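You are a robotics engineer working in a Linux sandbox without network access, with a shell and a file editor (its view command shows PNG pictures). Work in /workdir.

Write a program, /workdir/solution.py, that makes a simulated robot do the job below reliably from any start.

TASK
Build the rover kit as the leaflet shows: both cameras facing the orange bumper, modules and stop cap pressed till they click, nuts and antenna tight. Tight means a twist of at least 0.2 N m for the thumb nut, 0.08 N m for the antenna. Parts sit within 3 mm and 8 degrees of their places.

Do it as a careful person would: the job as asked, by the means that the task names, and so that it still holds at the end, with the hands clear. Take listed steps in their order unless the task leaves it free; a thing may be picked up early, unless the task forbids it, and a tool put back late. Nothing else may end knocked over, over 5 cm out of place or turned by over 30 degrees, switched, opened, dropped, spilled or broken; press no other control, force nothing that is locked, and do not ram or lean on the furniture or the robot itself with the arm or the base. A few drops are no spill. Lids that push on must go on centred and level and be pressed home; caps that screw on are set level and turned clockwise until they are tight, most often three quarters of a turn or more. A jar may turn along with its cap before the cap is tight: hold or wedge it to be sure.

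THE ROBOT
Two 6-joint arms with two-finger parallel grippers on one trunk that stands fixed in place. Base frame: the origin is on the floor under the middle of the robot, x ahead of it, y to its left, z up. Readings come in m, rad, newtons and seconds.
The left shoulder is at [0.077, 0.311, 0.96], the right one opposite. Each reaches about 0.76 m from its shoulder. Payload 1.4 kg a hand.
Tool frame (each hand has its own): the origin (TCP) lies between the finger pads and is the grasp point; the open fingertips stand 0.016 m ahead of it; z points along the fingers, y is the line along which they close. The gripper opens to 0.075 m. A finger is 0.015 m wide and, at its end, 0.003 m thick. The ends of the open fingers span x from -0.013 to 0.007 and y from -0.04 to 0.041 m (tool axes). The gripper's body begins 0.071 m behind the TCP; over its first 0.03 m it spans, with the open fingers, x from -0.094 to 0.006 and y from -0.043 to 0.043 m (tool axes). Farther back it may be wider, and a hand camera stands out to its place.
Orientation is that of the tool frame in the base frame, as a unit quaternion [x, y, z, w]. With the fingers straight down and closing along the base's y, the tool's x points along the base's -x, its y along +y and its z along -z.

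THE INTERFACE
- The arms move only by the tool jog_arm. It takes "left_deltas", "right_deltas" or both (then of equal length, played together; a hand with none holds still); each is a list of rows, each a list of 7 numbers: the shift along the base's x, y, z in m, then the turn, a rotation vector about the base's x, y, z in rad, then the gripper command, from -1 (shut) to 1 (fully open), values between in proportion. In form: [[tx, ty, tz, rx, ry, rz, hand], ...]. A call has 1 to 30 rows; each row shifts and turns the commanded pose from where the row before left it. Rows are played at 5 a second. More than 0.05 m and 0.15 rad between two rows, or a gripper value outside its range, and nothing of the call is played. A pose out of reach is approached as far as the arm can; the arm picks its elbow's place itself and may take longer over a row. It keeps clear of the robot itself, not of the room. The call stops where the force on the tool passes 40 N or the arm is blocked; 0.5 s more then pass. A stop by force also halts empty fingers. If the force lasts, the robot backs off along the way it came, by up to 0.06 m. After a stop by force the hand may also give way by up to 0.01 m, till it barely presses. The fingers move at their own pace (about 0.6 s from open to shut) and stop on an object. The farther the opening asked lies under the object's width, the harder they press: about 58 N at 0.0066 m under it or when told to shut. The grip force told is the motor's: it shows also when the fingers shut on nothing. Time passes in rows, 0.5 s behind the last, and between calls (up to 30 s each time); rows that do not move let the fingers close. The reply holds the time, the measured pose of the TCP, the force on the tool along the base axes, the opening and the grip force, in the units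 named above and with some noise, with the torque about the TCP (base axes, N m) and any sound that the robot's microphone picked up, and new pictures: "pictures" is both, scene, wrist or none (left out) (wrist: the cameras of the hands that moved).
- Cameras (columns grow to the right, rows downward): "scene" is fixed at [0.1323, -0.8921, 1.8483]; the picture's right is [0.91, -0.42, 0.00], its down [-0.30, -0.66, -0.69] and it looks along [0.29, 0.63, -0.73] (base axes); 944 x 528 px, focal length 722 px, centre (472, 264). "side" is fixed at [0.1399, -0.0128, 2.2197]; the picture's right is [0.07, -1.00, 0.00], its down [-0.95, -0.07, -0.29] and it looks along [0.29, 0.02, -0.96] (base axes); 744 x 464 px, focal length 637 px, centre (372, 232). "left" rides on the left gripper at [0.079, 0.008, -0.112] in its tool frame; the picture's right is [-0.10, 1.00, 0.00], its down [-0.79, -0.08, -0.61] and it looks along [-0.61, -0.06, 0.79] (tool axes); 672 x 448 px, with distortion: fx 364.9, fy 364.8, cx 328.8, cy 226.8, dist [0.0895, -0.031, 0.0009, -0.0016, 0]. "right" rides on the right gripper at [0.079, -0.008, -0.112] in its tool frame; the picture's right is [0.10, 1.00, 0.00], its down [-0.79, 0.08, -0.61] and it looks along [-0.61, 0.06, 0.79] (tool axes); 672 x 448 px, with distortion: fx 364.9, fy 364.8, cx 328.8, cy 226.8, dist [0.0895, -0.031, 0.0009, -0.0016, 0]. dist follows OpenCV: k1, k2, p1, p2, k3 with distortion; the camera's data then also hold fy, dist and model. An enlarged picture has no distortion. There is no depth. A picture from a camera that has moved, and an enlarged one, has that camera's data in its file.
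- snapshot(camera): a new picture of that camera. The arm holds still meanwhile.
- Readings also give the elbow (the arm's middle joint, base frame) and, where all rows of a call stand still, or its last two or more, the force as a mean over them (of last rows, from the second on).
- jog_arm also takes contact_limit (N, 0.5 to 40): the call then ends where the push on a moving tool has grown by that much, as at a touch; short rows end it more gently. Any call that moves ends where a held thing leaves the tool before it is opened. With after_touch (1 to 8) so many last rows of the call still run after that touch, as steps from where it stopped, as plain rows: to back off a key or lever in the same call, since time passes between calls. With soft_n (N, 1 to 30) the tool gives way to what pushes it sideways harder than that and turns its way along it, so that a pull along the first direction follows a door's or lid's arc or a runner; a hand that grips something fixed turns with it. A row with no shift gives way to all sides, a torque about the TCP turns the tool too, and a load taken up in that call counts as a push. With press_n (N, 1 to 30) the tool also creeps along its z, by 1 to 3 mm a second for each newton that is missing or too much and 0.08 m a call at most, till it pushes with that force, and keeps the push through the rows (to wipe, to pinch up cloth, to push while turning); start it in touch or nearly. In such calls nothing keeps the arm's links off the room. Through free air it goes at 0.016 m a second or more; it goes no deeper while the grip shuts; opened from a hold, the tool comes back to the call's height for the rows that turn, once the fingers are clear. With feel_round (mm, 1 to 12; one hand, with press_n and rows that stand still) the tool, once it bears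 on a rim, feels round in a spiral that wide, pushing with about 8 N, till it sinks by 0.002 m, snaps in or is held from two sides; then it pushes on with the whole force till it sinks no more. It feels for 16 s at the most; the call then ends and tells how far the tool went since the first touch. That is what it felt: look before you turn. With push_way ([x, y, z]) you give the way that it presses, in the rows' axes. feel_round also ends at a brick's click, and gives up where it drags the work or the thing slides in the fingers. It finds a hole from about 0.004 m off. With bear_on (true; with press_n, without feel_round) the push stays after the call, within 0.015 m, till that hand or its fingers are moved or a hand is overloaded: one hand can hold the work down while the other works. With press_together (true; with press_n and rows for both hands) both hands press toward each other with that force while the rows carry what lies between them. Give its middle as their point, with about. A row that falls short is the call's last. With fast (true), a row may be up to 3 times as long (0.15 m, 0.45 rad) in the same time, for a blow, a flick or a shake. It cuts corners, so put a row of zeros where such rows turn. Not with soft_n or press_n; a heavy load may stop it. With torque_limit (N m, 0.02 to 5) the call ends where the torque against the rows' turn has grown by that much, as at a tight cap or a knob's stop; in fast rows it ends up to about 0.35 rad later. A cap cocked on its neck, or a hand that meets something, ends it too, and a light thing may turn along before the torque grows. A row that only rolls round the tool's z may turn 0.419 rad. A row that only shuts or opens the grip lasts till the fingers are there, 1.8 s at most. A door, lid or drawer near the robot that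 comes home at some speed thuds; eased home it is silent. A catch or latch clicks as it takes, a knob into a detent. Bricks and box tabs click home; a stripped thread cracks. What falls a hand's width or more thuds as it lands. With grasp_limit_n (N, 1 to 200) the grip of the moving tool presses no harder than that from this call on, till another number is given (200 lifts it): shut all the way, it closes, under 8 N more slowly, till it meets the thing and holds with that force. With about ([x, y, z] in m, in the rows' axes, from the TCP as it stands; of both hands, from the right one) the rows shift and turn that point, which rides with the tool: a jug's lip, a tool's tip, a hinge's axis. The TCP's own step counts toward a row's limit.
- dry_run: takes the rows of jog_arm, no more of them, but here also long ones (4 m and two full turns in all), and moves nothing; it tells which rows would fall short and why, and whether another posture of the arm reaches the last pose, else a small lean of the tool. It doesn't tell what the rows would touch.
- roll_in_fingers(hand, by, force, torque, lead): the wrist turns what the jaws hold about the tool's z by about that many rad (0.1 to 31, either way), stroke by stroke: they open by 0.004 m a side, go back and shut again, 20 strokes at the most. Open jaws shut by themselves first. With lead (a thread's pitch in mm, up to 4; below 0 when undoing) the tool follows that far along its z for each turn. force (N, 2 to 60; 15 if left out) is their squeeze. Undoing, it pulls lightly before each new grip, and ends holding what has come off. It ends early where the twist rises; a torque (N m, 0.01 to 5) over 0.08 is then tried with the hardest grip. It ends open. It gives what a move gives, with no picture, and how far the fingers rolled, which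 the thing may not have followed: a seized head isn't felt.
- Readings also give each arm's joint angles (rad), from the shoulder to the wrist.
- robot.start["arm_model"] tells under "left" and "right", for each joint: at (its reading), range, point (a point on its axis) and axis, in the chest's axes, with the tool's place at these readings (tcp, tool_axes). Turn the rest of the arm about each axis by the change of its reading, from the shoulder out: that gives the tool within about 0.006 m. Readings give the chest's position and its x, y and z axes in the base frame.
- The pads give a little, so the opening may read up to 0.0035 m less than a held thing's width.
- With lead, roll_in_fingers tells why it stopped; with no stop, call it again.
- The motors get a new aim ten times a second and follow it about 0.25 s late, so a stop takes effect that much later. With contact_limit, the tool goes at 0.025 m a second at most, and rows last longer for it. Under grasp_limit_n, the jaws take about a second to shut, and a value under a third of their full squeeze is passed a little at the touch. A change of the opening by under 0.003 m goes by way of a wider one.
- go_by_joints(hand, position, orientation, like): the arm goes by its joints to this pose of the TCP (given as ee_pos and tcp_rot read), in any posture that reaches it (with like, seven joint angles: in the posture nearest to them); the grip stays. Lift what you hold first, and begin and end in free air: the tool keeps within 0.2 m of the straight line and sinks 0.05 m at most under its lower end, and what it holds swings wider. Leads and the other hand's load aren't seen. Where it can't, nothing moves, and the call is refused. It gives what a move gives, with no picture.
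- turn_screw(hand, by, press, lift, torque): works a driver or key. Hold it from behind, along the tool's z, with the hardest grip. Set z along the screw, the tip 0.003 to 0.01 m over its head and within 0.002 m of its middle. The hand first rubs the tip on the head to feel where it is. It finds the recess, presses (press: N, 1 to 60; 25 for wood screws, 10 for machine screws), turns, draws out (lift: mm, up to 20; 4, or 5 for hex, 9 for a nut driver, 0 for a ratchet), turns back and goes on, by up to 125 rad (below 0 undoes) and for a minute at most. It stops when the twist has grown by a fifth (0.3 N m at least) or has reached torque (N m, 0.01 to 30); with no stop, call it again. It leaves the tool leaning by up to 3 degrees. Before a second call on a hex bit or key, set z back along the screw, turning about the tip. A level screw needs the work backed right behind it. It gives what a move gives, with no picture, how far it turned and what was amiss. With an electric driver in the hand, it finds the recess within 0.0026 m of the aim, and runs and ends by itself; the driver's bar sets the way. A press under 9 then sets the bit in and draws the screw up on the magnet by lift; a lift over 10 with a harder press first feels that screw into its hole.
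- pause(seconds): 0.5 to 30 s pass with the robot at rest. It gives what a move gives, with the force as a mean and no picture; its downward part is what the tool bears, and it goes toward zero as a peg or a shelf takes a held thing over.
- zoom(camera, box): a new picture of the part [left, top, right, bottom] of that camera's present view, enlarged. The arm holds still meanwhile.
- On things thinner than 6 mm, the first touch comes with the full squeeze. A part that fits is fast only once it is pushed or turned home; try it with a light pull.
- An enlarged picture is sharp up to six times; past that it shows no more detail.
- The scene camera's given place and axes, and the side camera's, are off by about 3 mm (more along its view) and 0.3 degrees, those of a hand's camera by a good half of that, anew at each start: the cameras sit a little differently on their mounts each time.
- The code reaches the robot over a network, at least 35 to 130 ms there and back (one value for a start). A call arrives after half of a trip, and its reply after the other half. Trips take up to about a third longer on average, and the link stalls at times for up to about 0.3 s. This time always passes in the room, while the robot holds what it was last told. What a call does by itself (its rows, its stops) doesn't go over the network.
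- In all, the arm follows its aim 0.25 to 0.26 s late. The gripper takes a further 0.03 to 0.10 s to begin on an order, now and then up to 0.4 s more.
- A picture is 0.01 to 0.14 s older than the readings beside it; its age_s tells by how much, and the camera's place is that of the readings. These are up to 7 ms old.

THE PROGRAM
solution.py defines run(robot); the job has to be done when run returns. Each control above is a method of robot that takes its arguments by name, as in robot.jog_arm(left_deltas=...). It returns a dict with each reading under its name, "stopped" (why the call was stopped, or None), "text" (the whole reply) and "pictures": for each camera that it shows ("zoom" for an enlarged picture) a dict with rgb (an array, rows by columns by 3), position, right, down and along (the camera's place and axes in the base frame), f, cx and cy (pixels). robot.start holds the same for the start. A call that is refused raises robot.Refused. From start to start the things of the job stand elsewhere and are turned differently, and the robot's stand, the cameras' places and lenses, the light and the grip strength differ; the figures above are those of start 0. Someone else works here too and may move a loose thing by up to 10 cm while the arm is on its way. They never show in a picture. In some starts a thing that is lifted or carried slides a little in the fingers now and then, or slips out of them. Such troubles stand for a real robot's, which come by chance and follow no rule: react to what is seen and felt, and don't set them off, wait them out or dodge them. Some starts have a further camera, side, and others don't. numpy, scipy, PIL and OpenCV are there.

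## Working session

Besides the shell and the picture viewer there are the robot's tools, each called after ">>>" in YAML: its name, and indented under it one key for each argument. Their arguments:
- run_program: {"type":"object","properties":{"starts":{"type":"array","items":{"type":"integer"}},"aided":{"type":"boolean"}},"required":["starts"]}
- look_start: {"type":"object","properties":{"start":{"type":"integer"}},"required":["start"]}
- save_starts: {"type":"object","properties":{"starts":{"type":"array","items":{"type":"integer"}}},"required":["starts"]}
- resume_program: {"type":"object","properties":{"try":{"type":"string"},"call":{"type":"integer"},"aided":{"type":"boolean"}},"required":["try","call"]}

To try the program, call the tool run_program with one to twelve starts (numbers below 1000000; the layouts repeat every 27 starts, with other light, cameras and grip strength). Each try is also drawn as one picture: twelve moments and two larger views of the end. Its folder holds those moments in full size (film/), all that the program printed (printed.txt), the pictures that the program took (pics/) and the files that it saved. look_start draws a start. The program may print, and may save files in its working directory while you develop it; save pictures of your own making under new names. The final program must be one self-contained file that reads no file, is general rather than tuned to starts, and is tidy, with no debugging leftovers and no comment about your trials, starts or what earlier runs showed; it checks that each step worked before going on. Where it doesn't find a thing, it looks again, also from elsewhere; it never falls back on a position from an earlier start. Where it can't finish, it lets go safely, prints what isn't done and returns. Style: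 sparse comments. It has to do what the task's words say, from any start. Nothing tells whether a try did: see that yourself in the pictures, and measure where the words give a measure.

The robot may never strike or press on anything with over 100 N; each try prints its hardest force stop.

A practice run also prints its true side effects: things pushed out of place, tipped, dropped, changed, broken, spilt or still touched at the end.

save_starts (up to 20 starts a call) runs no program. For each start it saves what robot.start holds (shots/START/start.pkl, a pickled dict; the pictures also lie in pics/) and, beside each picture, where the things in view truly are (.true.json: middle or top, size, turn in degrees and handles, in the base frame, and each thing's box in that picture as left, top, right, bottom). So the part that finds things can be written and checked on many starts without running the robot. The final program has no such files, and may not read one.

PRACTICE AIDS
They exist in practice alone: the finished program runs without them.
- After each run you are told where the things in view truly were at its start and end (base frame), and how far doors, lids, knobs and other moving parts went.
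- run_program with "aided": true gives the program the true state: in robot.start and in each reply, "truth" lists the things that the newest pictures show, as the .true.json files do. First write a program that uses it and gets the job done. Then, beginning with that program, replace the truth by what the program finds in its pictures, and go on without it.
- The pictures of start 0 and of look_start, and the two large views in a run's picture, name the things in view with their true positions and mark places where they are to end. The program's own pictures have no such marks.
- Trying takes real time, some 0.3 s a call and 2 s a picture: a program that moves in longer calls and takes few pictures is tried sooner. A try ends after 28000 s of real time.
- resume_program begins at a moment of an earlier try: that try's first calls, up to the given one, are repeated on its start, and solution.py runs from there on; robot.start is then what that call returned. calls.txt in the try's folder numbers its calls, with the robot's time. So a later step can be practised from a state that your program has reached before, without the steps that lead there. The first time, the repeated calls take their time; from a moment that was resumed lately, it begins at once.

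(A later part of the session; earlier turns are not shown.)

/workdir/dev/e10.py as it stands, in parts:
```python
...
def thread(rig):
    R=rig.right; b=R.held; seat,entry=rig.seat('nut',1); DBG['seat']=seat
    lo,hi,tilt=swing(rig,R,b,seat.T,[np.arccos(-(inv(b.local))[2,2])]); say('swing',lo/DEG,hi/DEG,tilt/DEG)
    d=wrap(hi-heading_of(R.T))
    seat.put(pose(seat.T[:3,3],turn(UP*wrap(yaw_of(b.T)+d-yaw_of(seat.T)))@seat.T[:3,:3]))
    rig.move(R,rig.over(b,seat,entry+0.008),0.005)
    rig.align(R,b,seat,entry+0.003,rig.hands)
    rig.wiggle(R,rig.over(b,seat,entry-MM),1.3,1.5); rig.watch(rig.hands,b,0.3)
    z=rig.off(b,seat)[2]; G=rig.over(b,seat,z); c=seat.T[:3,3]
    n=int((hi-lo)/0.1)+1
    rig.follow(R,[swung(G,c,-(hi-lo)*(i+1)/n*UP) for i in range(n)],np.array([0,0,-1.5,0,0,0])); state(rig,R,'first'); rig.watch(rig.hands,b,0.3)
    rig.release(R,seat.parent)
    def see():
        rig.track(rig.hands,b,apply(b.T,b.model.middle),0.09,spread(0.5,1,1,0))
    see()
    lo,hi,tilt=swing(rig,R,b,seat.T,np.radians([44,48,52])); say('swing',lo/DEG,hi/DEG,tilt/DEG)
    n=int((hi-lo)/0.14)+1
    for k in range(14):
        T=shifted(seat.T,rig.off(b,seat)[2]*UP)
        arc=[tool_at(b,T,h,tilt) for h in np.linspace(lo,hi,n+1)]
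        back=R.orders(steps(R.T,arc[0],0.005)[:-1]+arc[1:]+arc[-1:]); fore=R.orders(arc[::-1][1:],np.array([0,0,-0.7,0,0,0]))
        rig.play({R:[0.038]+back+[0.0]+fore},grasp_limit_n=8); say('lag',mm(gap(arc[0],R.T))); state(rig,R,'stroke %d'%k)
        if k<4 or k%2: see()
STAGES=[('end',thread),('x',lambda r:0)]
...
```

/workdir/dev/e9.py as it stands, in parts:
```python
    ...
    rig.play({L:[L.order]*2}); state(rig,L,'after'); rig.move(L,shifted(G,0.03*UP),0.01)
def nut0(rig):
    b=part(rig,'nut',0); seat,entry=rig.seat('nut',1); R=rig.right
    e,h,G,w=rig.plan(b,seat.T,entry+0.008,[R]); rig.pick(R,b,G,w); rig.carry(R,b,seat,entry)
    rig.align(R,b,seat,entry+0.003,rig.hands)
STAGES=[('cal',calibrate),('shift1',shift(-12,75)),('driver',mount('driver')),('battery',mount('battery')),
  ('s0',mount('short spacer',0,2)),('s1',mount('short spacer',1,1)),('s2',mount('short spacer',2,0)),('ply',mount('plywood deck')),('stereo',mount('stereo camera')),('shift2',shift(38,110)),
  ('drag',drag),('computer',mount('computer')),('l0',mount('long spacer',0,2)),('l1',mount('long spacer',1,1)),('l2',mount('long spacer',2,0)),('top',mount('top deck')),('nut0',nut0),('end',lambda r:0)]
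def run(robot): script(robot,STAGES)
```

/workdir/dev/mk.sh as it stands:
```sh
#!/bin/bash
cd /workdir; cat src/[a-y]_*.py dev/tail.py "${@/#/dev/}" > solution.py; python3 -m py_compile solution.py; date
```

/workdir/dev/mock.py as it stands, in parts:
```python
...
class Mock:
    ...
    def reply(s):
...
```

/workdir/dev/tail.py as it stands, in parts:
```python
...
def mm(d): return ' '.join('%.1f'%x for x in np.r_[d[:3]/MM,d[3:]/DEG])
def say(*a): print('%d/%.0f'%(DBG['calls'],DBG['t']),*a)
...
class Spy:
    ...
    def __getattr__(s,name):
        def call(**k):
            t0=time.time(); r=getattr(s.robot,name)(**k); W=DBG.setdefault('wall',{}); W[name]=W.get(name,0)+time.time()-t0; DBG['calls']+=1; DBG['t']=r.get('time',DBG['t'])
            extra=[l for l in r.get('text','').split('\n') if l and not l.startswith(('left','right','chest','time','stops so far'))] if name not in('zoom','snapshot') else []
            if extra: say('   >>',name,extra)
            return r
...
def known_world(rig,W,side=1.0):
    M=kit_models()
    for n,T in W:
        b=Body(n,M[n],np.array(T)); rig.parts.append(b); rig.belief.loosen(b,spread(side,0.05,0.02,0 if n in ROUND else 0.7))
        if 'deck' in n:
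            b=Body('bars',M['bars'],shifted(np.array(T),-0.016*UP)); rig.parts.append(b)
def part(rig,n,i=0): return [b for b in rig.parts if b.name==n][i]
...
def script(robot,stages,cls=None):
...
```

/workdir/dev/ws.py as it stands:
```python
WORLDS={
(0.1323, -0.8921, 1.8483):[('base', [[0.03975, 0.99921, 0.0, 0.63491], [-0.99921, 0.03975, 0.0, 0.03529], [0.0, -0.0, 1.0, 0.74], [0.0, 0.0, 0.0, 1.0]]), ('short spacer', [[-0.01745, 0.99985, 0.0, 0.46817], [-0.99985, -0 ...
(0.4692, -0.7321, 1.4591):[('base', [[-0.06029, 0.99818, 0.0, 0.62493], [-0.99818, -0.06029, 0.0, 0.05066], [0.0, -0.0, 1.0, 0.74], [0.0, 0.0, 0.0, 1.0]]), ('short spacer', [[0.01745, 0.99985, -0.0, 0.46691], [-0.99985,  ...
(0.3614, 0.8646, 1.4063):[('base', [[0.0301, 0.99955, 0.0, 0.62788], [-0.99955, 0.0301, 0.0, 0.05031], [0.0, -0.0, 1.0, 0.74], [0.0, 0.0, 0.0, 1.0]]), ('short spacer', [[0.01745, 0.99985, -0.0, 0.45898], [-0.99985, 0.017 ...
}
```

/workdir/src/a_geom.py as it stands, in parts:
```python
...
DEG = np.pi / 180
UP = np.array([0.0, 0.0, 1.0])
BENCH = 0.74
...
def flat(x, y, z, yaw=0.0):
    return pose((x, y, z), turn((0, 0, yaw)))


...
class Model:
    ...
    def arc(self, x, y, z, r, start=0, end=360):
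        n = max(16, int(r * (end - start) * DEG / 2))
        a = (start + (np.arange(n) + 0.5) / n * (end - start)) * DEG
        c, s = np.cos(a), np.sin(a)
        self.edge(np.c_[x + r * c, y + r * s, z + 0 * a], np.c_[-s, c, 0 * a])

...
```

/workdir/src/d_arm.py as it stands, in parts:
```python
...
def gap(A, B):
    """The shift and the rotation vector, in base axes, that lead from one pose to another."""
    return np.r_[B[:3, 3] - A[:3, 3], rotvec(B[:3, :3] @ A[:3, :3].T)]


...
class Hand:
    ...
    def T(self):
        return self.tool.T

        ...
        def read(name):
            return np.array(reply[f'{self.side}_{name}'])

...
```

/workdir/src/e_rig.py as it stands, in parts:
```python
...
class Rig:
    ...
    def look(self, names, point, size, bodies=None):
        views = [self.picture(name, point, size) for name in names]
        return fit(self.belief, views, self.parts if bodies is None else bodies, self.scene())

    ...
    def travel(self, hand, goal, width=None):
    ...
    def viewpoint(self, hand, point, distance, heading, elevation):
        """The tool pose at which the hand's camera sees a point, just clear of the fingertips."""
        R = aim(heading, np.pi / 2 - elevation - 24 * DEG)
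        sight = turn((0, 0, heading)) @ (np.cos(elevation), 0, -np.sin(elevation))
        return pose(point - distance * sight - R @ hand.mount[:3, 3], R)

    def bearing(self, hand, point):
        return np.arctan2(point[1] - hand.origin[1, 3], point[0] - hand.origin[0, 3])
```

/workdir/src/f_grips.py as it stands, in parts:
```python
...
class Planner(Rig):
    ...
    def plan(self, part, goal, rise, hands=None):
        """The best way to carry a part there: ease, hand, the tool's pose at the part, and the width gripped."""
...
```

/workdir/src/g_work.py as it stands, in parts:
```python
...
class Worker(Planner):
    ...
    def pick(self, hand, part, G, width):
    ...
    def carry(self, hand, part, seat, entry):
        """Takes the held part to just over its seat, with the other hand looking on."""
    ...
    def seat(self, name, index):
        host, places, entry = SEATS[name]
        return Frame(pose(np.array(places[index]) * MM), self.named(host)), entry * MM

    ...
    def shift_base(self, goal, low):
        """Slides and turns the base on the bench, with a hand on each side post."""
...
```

View /tmp/m.png

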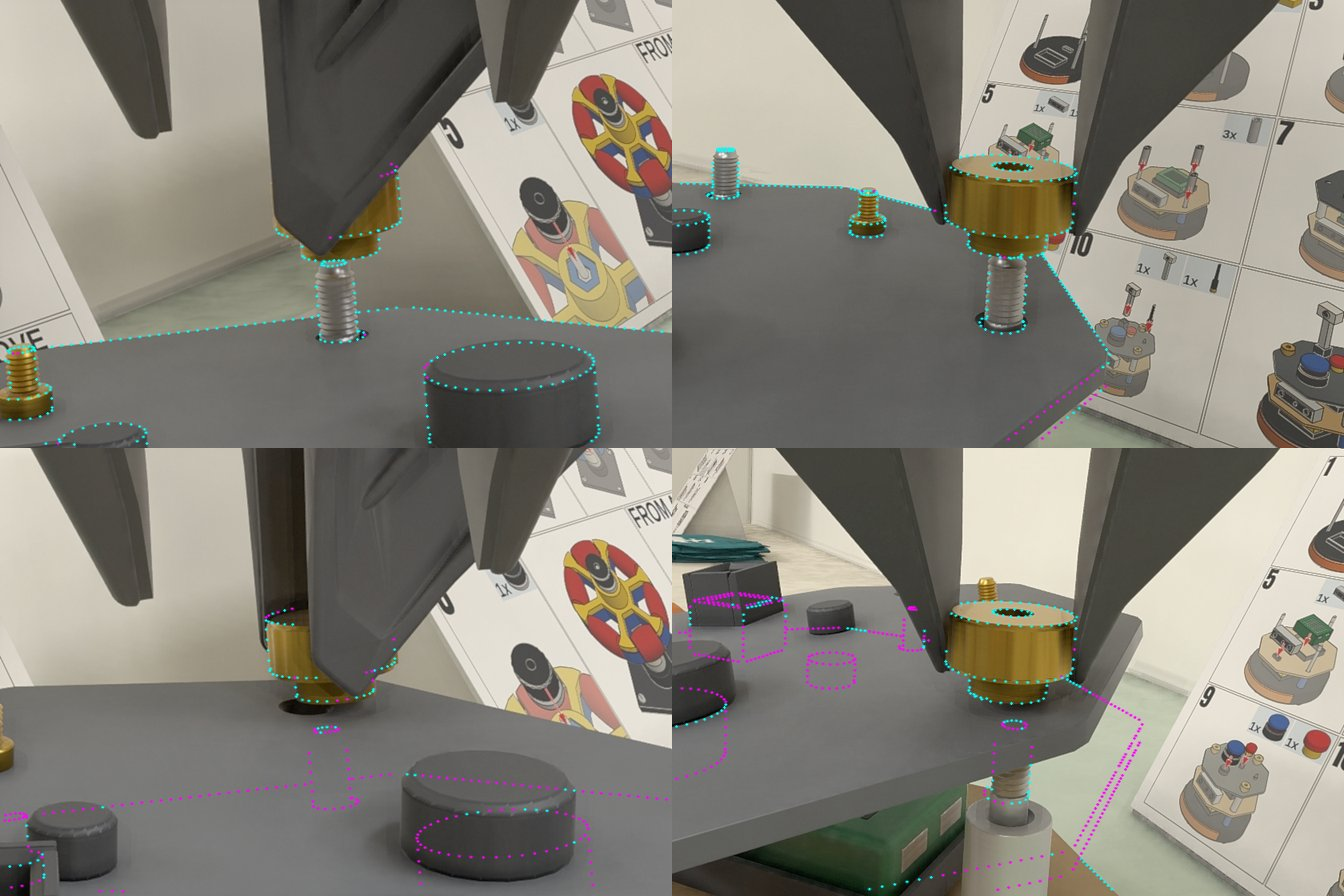

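```bash
cd /workdir; python3 - <<'E'
p='dev/tail.py'; s=open(p).read()
s=s.replace("if l and not l.startswith(('left','right','chest','time','stops so far'))]","if l and l.split(':')[0] not in r and not l.startswith('stops so far')]")
s=s.replace("if extra: say('   >>',name,extra)","if extra or r.get('stopped'): say('   >>',name,extra,r.get('stopped') or '')")
s+='''
def which(robot): return min(WORLDS.items(),key=lambda kv:np.linalg.norm(np.array(kv[0])-robot.start['pictures']['scene']['position']))
def calibrate(rig):
    known_world(rig,which(rig.robot)[1]); c=part(rig,'base').T[:3,3]+0.05*UP
    for h in rig.hands:
        for p,d,el,sw in ((np.array([0.56,0.28*h.sign,0.75]),0.3,50,0),(c,0.34,25,40)):
            rig.travel(h,rig.viewpoint(h,p,d,rig.bearing(h,p)-h.sign*sw*DEG,el*DEG)); rig.look([h.side],p,1.0)
def shift(dl,low):
    def f(rig):
        goal=flat(part(rig,'rack').T[0,3]+0.137,0.04,BENCH,(dl-90)*DEG); rig.shift_base(goal,low); say('base off',mm(gap(goal,part(rig,'base').T)))
    return f
def mount(n,i=0,j=None): return lambda rig:rig.mount(part(rig,n,i),i if j is None else j)
'''
open(p,'w').write(s)
p='dev/e10.py'; s=open(p).read()
s=s[:s.index('STAGES=')]
s=s.replace("grasp_limit_n=8)","grasp_limit_n=(8,15,200)[list(WORLDS).index(which(rig.robot)[0])])").replace("range(14)","range(16)")
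s=s.replace("        if k<4 or k%2: see()","        if k==0: say(rig.reply['text'])\n        if abs(gap(arc[0],R.T)[5])>0.3: say(rig.reply['text']); break\n        see()")
s+='''
def nut0(rig):
    b=part(rig,'nut',0); seat,entry=rig.seat('nut',1); R=rig.right
    e,h,G,w=rig.plan(b,seat.T,entry+0.008,[R]); rig.pick(R,b,G,w); rig.carry(R,b,seat,entry)
STAGES=[('cal',calibrate),('shift',shift(38,75)),('nut0',nut0),('thread',thread),('x',lambda r:0)]
def run(robot): script(robot,STAGES)
'''
open(p,'w').write(s)
E
dev/mk.sh ws.py e10.py; python3 dev/mock.py 0 | tail -30 | cut -c1-170
```

```text
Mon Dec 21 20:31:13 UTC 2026
71/86 stroke 7 tool 621.1 -33.0 872.4 F [0, 0, 0] M [0, 0, 0] w 0.026000000000000002 0 lead -0.1 -0.0 0.1 -0.1 0.0 0.0 None
73/86   track  | moved 0.0 0.0 0.0 0.0 -0.0 -0.0 | off -7.4 -2.3 -19.5 -1.9 2.0 -35.1
74/90 lag -4.8 -0.9 -12.9 -0.9 1.8 -0.1
74/90 stroke 8 tool 621.1 -33.0 872.4 F [0, 0, 0] M [0, 0, 0] w 0.026000000000000002 0 lead -0.1 -0.0 0.1 -0.1 0.0 0.0 None
76/90   track  | moved 0.0 0.0 0.0 0.0 -0.0 -0.0 | off -7.4 -2.3 -19.5 -1.9 2.0 -35.1
77/95 lag -4.8 -0.9 -12.9 -0.9 1.8 -0.1
77/95 stroke 9 tool 621.1 -33.0 872.4 F [0, 0, 0] M [0, 0, 0] w 0.026000000000000002 0 lead -0.1 -0.0 0.1 -0.1 0.0 0.0 None
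79/95   track  | moved 0.0 0.0 0.0 0.0 -0.0 -0.0 | off -7.4 -2.3 -19.5 -1.9 2.0 -35.1
80/99 lag -4.8 -0.9 -12.9 -0.9 1.8 -0.1
80/99 stroke 10 tool 621.1 -33.0 872.4 F [0, 0, 0] M [0, 0, 0] w 0.026000000000000002 0 lead -0.1 -0.0 0.1 -0.1 0.0 0.0 None
82/99   track  | moved 0.0 0.0 0.0 0.0 -0.0 -0.0 | off -7.4 -2.3 -19.5 -1.9 2.0 -35.1
83/103 lag -4.8 -0.9 -12.9 -0.9 1.8 -0.1
83/103 stroke 11 tool 621.1 -33.0 872.4 F [0, 0, 0] M [0, 0, 0] w 0.026000000000000002 0 lead -0.1 -0.0 0.1 -0.1 0.0 0.0 None
85/103   track  | moved 0.0 0.0 0.0 0.0 -0.0 -0.0 | off -7.4 -2.3 -19.5 -1.9 2.0 -35.1
86/108 lag -4.8 -0.9 -12.9 -0.9 1.8 -0.1
86/108 stroke 12 tool 621.1 -33.0 872.4 F [0, 0, 0] M [0, 0, 0] w 0.026000000000000002 0 lead -0.1 -0.0 0.1 -0.1 0.0 0.0 None
88/108   track  | moved 0.0 0.0 0.0 0.0 -0.0 -0.0 | off -7.4 -2.3 -19.5 -1.9 2.0 -35.1
89/112 lag -4.8 -0.9 -12.9 -0.9 1.8 -0.1
89/112 stroke 13 tool 621.1 -33.0 872.4 F [0, 0, 0] M [0, 0, 0] w 0.026000000000000002 0 lead -0.1 -0.0 0.1 -0.1 0.0 0.0 None
91/112   track  | moved 0.0 0.0 0.0 0.0 -0.0 -0.0 | off -7.4 -2.3 -19.5 -1.9 2.0 -35.1
92/116 lag -4.8 -0.9 -12.9 -0.9 1.8 -0.1
92/116 stroke 14 tool 621.1 -33.0 872.4 F [0, 0, 0] M [0, 0, 0] w 0.026000000000000002 0 lead -0.1 -0.0 0.1 -0.1 0.0 0.0 None
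94/116   track  | moved 0.0 0.0 0.0 0.0 -0.0 -0.0 | off -7.4 -2.3 -19.5 -1.9 2.0 -35.1
95/121 lag -4.8 -0.9 -12.9 -0.9 1.8 -0.1
95/121 stroke 15 tool 621.1 -33.0 872.4 F [0, 0, 0] M [0, 0, 0] w 0.026000000000000002 0 lead -0.1 -0.0 0.1 -0.1 0.0 0.0 None
97/121   track  | moved 0.0 0.0 0.0 0.0 -0.0 -0.0 | off -7.4 -2.3 -19.5 -1.9 2.0 -35.1
97/121 ==== checkpoint x
97/121 wall {'jog_arm': 0, 'zoom': 0} cpu 15
                                                                                                                                                                          
sim 120.59999999999995 calls 46 pics 51 cpu 14.88382363319397
```

>>> run_program:
  starts: [0,3,7]

```text
start 0: the program ran to its end; ended at 200 s after 96 calls; force stops 0; side effects: rv nut0 is still touched; picture: runs/014_start0/film.png
truly, at the start (base frame, m): rover base middle [0.635, 0.035, 0.82], turned -88.0 degrees; short spacer middle [0.468, 0.217, 0.766], turned -91.0 degrees; long spacer middle [0.466, 0.083, 0.773], turned -91.0 degrees; short spacer middle [0.467, 0.173, 0.766], turned -91.0 degrees; long spacer middle [0.465, 0.038, 0.773], turned -91.0 degrees; short spacer middle [0.466, 0.128, 0.766], turned -91.0 degrees; long spacer middle [0.464, -0.007, 0.773], turned -91.0 degrees; plywood deck middle [0.694, 0.268, 0.764], turned -87.0 degrees; top deck middle [0.677, -0.204, 0.767], turned -89.0 degrees; rover battery middle [0.482, 0.305, 0.753], turned -94.0 degrees; rover computer middle [0.611, 0.434, 0.753], turned -78.0 degrees; camera mast middle [0.462, -0.105, 0.799], turned -91.0 degrees; motor driver middle [0.517, 0.421, 0.752], turned -72.0 degrees; stereo camera middle [0.451, -0.23, 0.753], turned -113.0 degrees; thumb nut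 middle [0.466, -0.328, 0.748], turned 163.0 degrees; thumb nut middle [0.514, -0.376, 0.748], turned -170.0 degrees
truly, at the end (base frame, m): rover base middle [0.603, 0.041, 0.82], turned -57.0 degrees; short spacer middle [0.468, 0.217, 0.766], turned -91.0 degrees; long spacer middle [0.466, 0.083, 0.773], turned -91.0 degrees; short spacer middle [0.467, 0.173, 0.766], turned -91.0 degrees; long spacer middle [0.465, 0.038, 0.773], turned -91.0 degrees; short spacer middle [0.466, 0.128, 0.766], turned -91.0 degrees; long spacer middle [0.464, -0.007, 0.773], turned -91.0 degrees; plywood deck middle [0.694, 0.268, 0.764], turned -87.0 degrees; top deck middle [0.677, -0.204, 0.767], turned -89.0 degrees; rover battery middle [0.482, 0.305, 0.753], turned -94.0 degrees; rover computer middle [0.611, 0.434, 0.753], turned -78.0 degrees; camera mast middle [0.462, -0.105, 0.799], turned -91.0 degrees; motor driver middle [0.517, 0.421, 0.752], turned -72.0 degrees; stereo camera middle [0.451, -0.23, 0.753], turned -113.0 degrees; thumb nut middle [0.625, -0.033, 0.897], turned -19.0 degrees; thumb nut middle [0.514, -0.376, 0.748], turned -170.0 degrees
0.0 | off -0.6 0.2 3.6 -0.2 0.1 -59.3
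88/184 lag 0.3 -1.6 -1.5 -0.2 0.2 0.1
88/184 stroke 13 tool 623.9 -32.1 907.6 F [-6.1, -6.0, 0.9] M [0.0, -0.05, 0.07] w 0.0237 9.5 lead -3.2 3.6 -4.7 -0.2 0.6 0.2 None
90/184   track v[89, 90] x1 base 0.73/64 nut 0.78/91 | moved -0.0 -0.0 -0.2 -0.2 -0.1 -0.0 | off -0.5 0.1 3.4 -0.4 -0.1 -59.3
91/192 lag 2.8 -1.0 4.5 -0.2 -0.6 -0.1
91/192 stroke 14 tool 626.5 -31.6 913.4 F [-5.6, -6.0, -0.2] M [0.03, -0.04, 0.08] w 0.024 11.1 lead -6.1 3.7 -10.8 -0.3 1.4 0.5 None
93/192   track v[92, 93] x1 base 0.76/64 nut 0.78/112 | moved 0.2 -0.1 -0.3 0.2 -0.3 0.0 | off -0.3 0.0 3.1 -0.1 -0.2 -59.3
94/199 lag 2.3 -3.1 5.9 -0.6 -0.4 -0.2
94/199 stroke 15 tool 626.0 -33.7 914.4 F [6.9, 3.9, 2.5] M [-0.04, 0.14, 0.09] w 0.0254 7.4 lead -4.5 3.7 -12.1 0.1 1.2 0.4 None
96/199   track v[95, 96] x1 base 0.76/66 nut 0.77/110 | moved 0.1 -0.1 -0.1 -0.2 -0.2 -0.0 | off -0.2 -0.0 3.1 -0.1 -0.4 -59.3
96/199 ==== checkpoint x
96/199 wall {'jog_arm': 249, 'zoom': 97} cpu 38

start 3: the program ran to its end; ended at 210 s after 103 calls; force stops 0; side effects: rv nut0 is still touched; picture: runs/014_start3/film.png
truly, at the start (base frame, m): rover base middle [0.625, 0.051, 0.82], turned -93.0 degrees; short spacer middle [0.467, 0.232, 0.766], turned -89.0 degrees; long spacer middle [0.47, 0.097, 0.773], turned -89.0 degrees; short spacer middle [0.468, 0.187, 0.766], turned -89.0 degrees; long spacer middle [0.471, 0.052, 0.773], turned -89.0 degrees; short spacer middle [0.469, 0.142, 0.766], turned -89.0 degrees; long spacer middle [0.472, 0.007, 0.773], turned -89.0 degrees; plywood deck middle [0.653, 0.268, 0.764], turned -89.0 degrees; top deck middle [0.665, -0.175, 0.767], turned -87.0 degrees; rover battery middle [0.457, 0.317, 0.753], turned -103.0 degrees; rover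 computer middle [0.63, 0.423, 0.753], turned -74.0 degrees; camera mast middle [0.475, -0.091, 0.799], turned -89.0 degrees; motor driver middle [0.489, 0.416, 0.752], turned -75.0 degrees; stereo camera middle [0.442, -0.197, 0.753], turned -85.0 degrees; thumb nut middle [0.45, -0.287, 0.748], turned 143.0 degrees; thumb nut middle [0.538, -0.323, 0.748], turned -168.0 degrees
truly, at the end (base frame, m): rover base middle [0.61, 0.035, 0.82], turned -51.0 degrees; short spacer middle [0.467, 0.232, 0.766], turned -89.0 degrees; long spacer middle [0.47, 0.097, 0.773], turned -89.0 degrees; short spacer middle [0.468, 0.187, 0.766], turned -89.0 degrees; long spacer middle [0.471, 0.052, 0.773], turned -89.0 degrees; short spacer middle [0.469, 0.142, 0.766], turned -89.0 degrees; long spacer middle [0.472, 0.007, 0.773], turned -89.0 degrees; plywood deck middle [0.653, 0.268, 0.764], turned -89.0 degrees; top deck middle [0.665, -0.175, 0.767], turned -87.0 degrees; rover battery middle [0.457, 0.317, 0.753], turned -103.0 degrees; rover computer middle [0.63, 0.423, 0.753], turned -74.0 degrees; camera mast middle [0.475, -0.091, 0.799], turned -89.0 degrees; motor driver middle [0.489, 0.416, 0.752], turned -75.0 degrees; stereo camera middle [0.442, -0.197, 0.753], turned -85.0 degrees; thumb nut middle [0.64, -0.036, 0.9], turned -57.0 degrees; thumb nut middle [0.538, -0.323, 0.748], turned -168.0 degrees
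| off 0.4 -0.2 7.0 -0.1 0.5 -39.7
95/196 lag 4.0 2.2 8.1 0.5 -1.8 0.4
95/196 stroke 13 tool 635.7 -31.3 920.1 F [-7.6, -4.5, 0.6] M [-0.01, -0.12, 0.14] w 0.0235 15.3 lead -9.0 -0.2 -14.2 -1.0 2.9 -0.3 None
97/196   track v[96, 97] x1 base 0.82/62 nut 0.77/118 | moved 0.1 -0.1 -0.2 0.0 -0.0 -0.0 | off 0.5 -0.3 6.8 -0.1 0.4 -39.7
98/202 lag 5.2 1.5 5.4 0.5 -1.9 -0.1
98/202 stroke 14 tool 636.9 -32.1 917.1 F [8.4, 2.4, 0.4] M [-0.12, -0.06, 0.08] w 0.0236 14.4 lead -10.0 -0.1 -11.4 -0.9 3.0 0.1 None
100/202   track v[99, 100] x1 base 0.82/65 nut 0.76/119 | moved -0.1 0.0 -0.1 -0.2 0.3 0.0 | off 0.3 -0.2 6.7 -0.4 0.6 -39.7
101/210 lag 0.9 4.1 12.1 1.2 -1.8 0.3
101/210 stroke 15 tool 632.6 -29.5 923.7 F [0.1, 0.4, 1.1] M [0.03, -0.08, 0.1] w 0.0 1.0 lead -5.1 -3.9 -18.2 -1.7 3.0 -0.4 None
103/210   track v[102, 103] x1 base 0.57/64 nut 0.67/121 | moved 1.0 -0.7 -0.4 0.3 -0.1 -0.0 | off 1.3 -0.9 6.2 -0.1 0.6 -39.7
103/210 ==== checkpoint x
103/210 wall {'jog_arm': 269, 'zoom': 107} cpu 35

start 7: the program ran to its end; ended at 196 s after 99 calls; force stops 0; side effects: rv nut0 is still touched; picture: runs/014_start7/film.png
truly, at the start (base frame, m): rover base middle [0.628, 0.05, 0.82], turned -88.0 degrees; short spacer middle [0.459, 0.208, 0.766], turned -89.0 degrees; long spacer middle [0.462, 0.074, 0.773], turned -89.0 degrees; short spacer middle [0.46, 0.163, 0.766], turned -89.0 degrees; long spacer middle [0.463, 0.029, 0.773], turned -89.0 degrees; short spacer middle [0.461, 0.119, 0.766], turned -89.0 degrees; long spacer middle [0.463, -0.016, 0.773], turned -89.0 degrees; plywood deck middle [0.668, 0.268, 0.764], turned -94.0 degrees; top deck middle [0.669, -0.18, 0.767], turned -100.0 degrees; rover battery middle [0.5, 0.301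, 0.753], turned -74.0 degrees; rover computer middle [0.662, 0.432, 0.753], turned -111.0 degrees; camera mast middle [0.465, -0.114, 0.799], turned -89.0 degrees; motor driver middle [0.555, 0.434, 0.752], turned -63.0 degrees; stereo camera middle [0.473, -0.207, 0.753], turned -105.0 degrees; thumb nut middle [0.432, -0.307, 0.748], turned 179.0 degrees; thumb nut middle [0.665, -0.329, 0.748], turned 160.0 degrees
truly, at the end (base frame, m): rover base middle [0.601, 0.041, 0.82], turned -56.0 degrees; short spacer middle [0.459, 0.208, 0.766], turned -89.0 degrees; long spacer middle [0.462, 0.074, 0.773], turned -89.0 degrees; short spacer middle [0.46, 0.163, 0.766], turned -89.0 degrees; long spacer middle [0.463, 0.029, 0.773], turned -89.0 degrees; short spacer middle [0.461, 0.119, 0.766], turned -89.0 degrees; long spacer middle [0.463, -0.016, 0.773], turned -89.0 degrees; plywood deck middle [0.668, 0.268, 0.764], turned -94.0 degrees; top deck middle [0.669, -0.18, 0.767], turned -100.0 degrees; rover battery middle [0.5, 0.301, 0.753], turned -74.0 degrees; rover computer middle [0.662, 0.432, 0.753], turned -111.0 degrees; camera mast middle [0.465, -0.114, 0.799], turned -89.0 degrees; motor driver middle [0.555, 0.434, 0.752], turned -63.0 degrees; stereo camera middle [0.473, -0.207, 0.753], turned -105.0 degrees; thumb nut middle [0.625, -0.033, 0.896], turned -177.0 degrees; thumb nut middle [0.665, -0.329, 0.748], turned 160.0 degrees
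.1 -0.1 -0.0 | off -0.2 -0.0 2.6 -0.7 0.9 -69.2
91/181 lag 0.5 0.6 1.2 0.1 0.3 0.5
91/181 stroke 13 tool 620.6 -29.3 908.7 F [-6.5, -6.5, -0.9] M [0.1, -0.05, 0.07] w 0.0228 49.9 lead -3.4 0.3 -7.4 -0.6 0.6 -0.2 None
93/181   track v[92, 93] x1 base 0.82/64 nut 0.79/111 | moved -0.1 0.1 -0.3 0.1 -0.1 -0.0 | off -0.2 0.1 2.3 -0.5 0.9 -69.2
94/188 lag 0.6 -0.4 1.8 0.1 0.4 0.3
94/188 stroke 14 tool 620.6 -30.4 909.0 F [0.5, -1.2, 0.7] M [0.1, 0.3, 0.11] w 0.0228 50.2 lead -3.1 0.7 -8.0 -0.6 0.6 -0.1 None
96/188   track v[95, 96] x1 base 0.83/65 nut 0.79/108 | moved 0.1 -0.1 -0.4 -0.1 -0.2 -0.0 | off -0.2 -0.0 1.9 -0.5 0.6 -69.2
97/196 lag 1.0 0.5 1.1 0.1 0.4 0.3
97/196 stroke 15 tool 621.0 -29.4 907.9 F [-7.9, -6.9, 0.1] M [-0.02, -0.17, 0.11] w 0.0228 49.7 lead -4.0 0.8 -7.3 -0.6 0.6 -0.0 None
99/196   track v[98, 99] x1 base 0.82/64 nut 0.79/111 | moved 0.1 0.0 -0.4 0.1 0.1 -0.0 | off -0.1 -0.0 1.5 -0.4 0.8 -69.2
99/196 ==== checkpoint x
99/196 wall {'jog_arm': 259, 'zoom': 94} cpu 36
```

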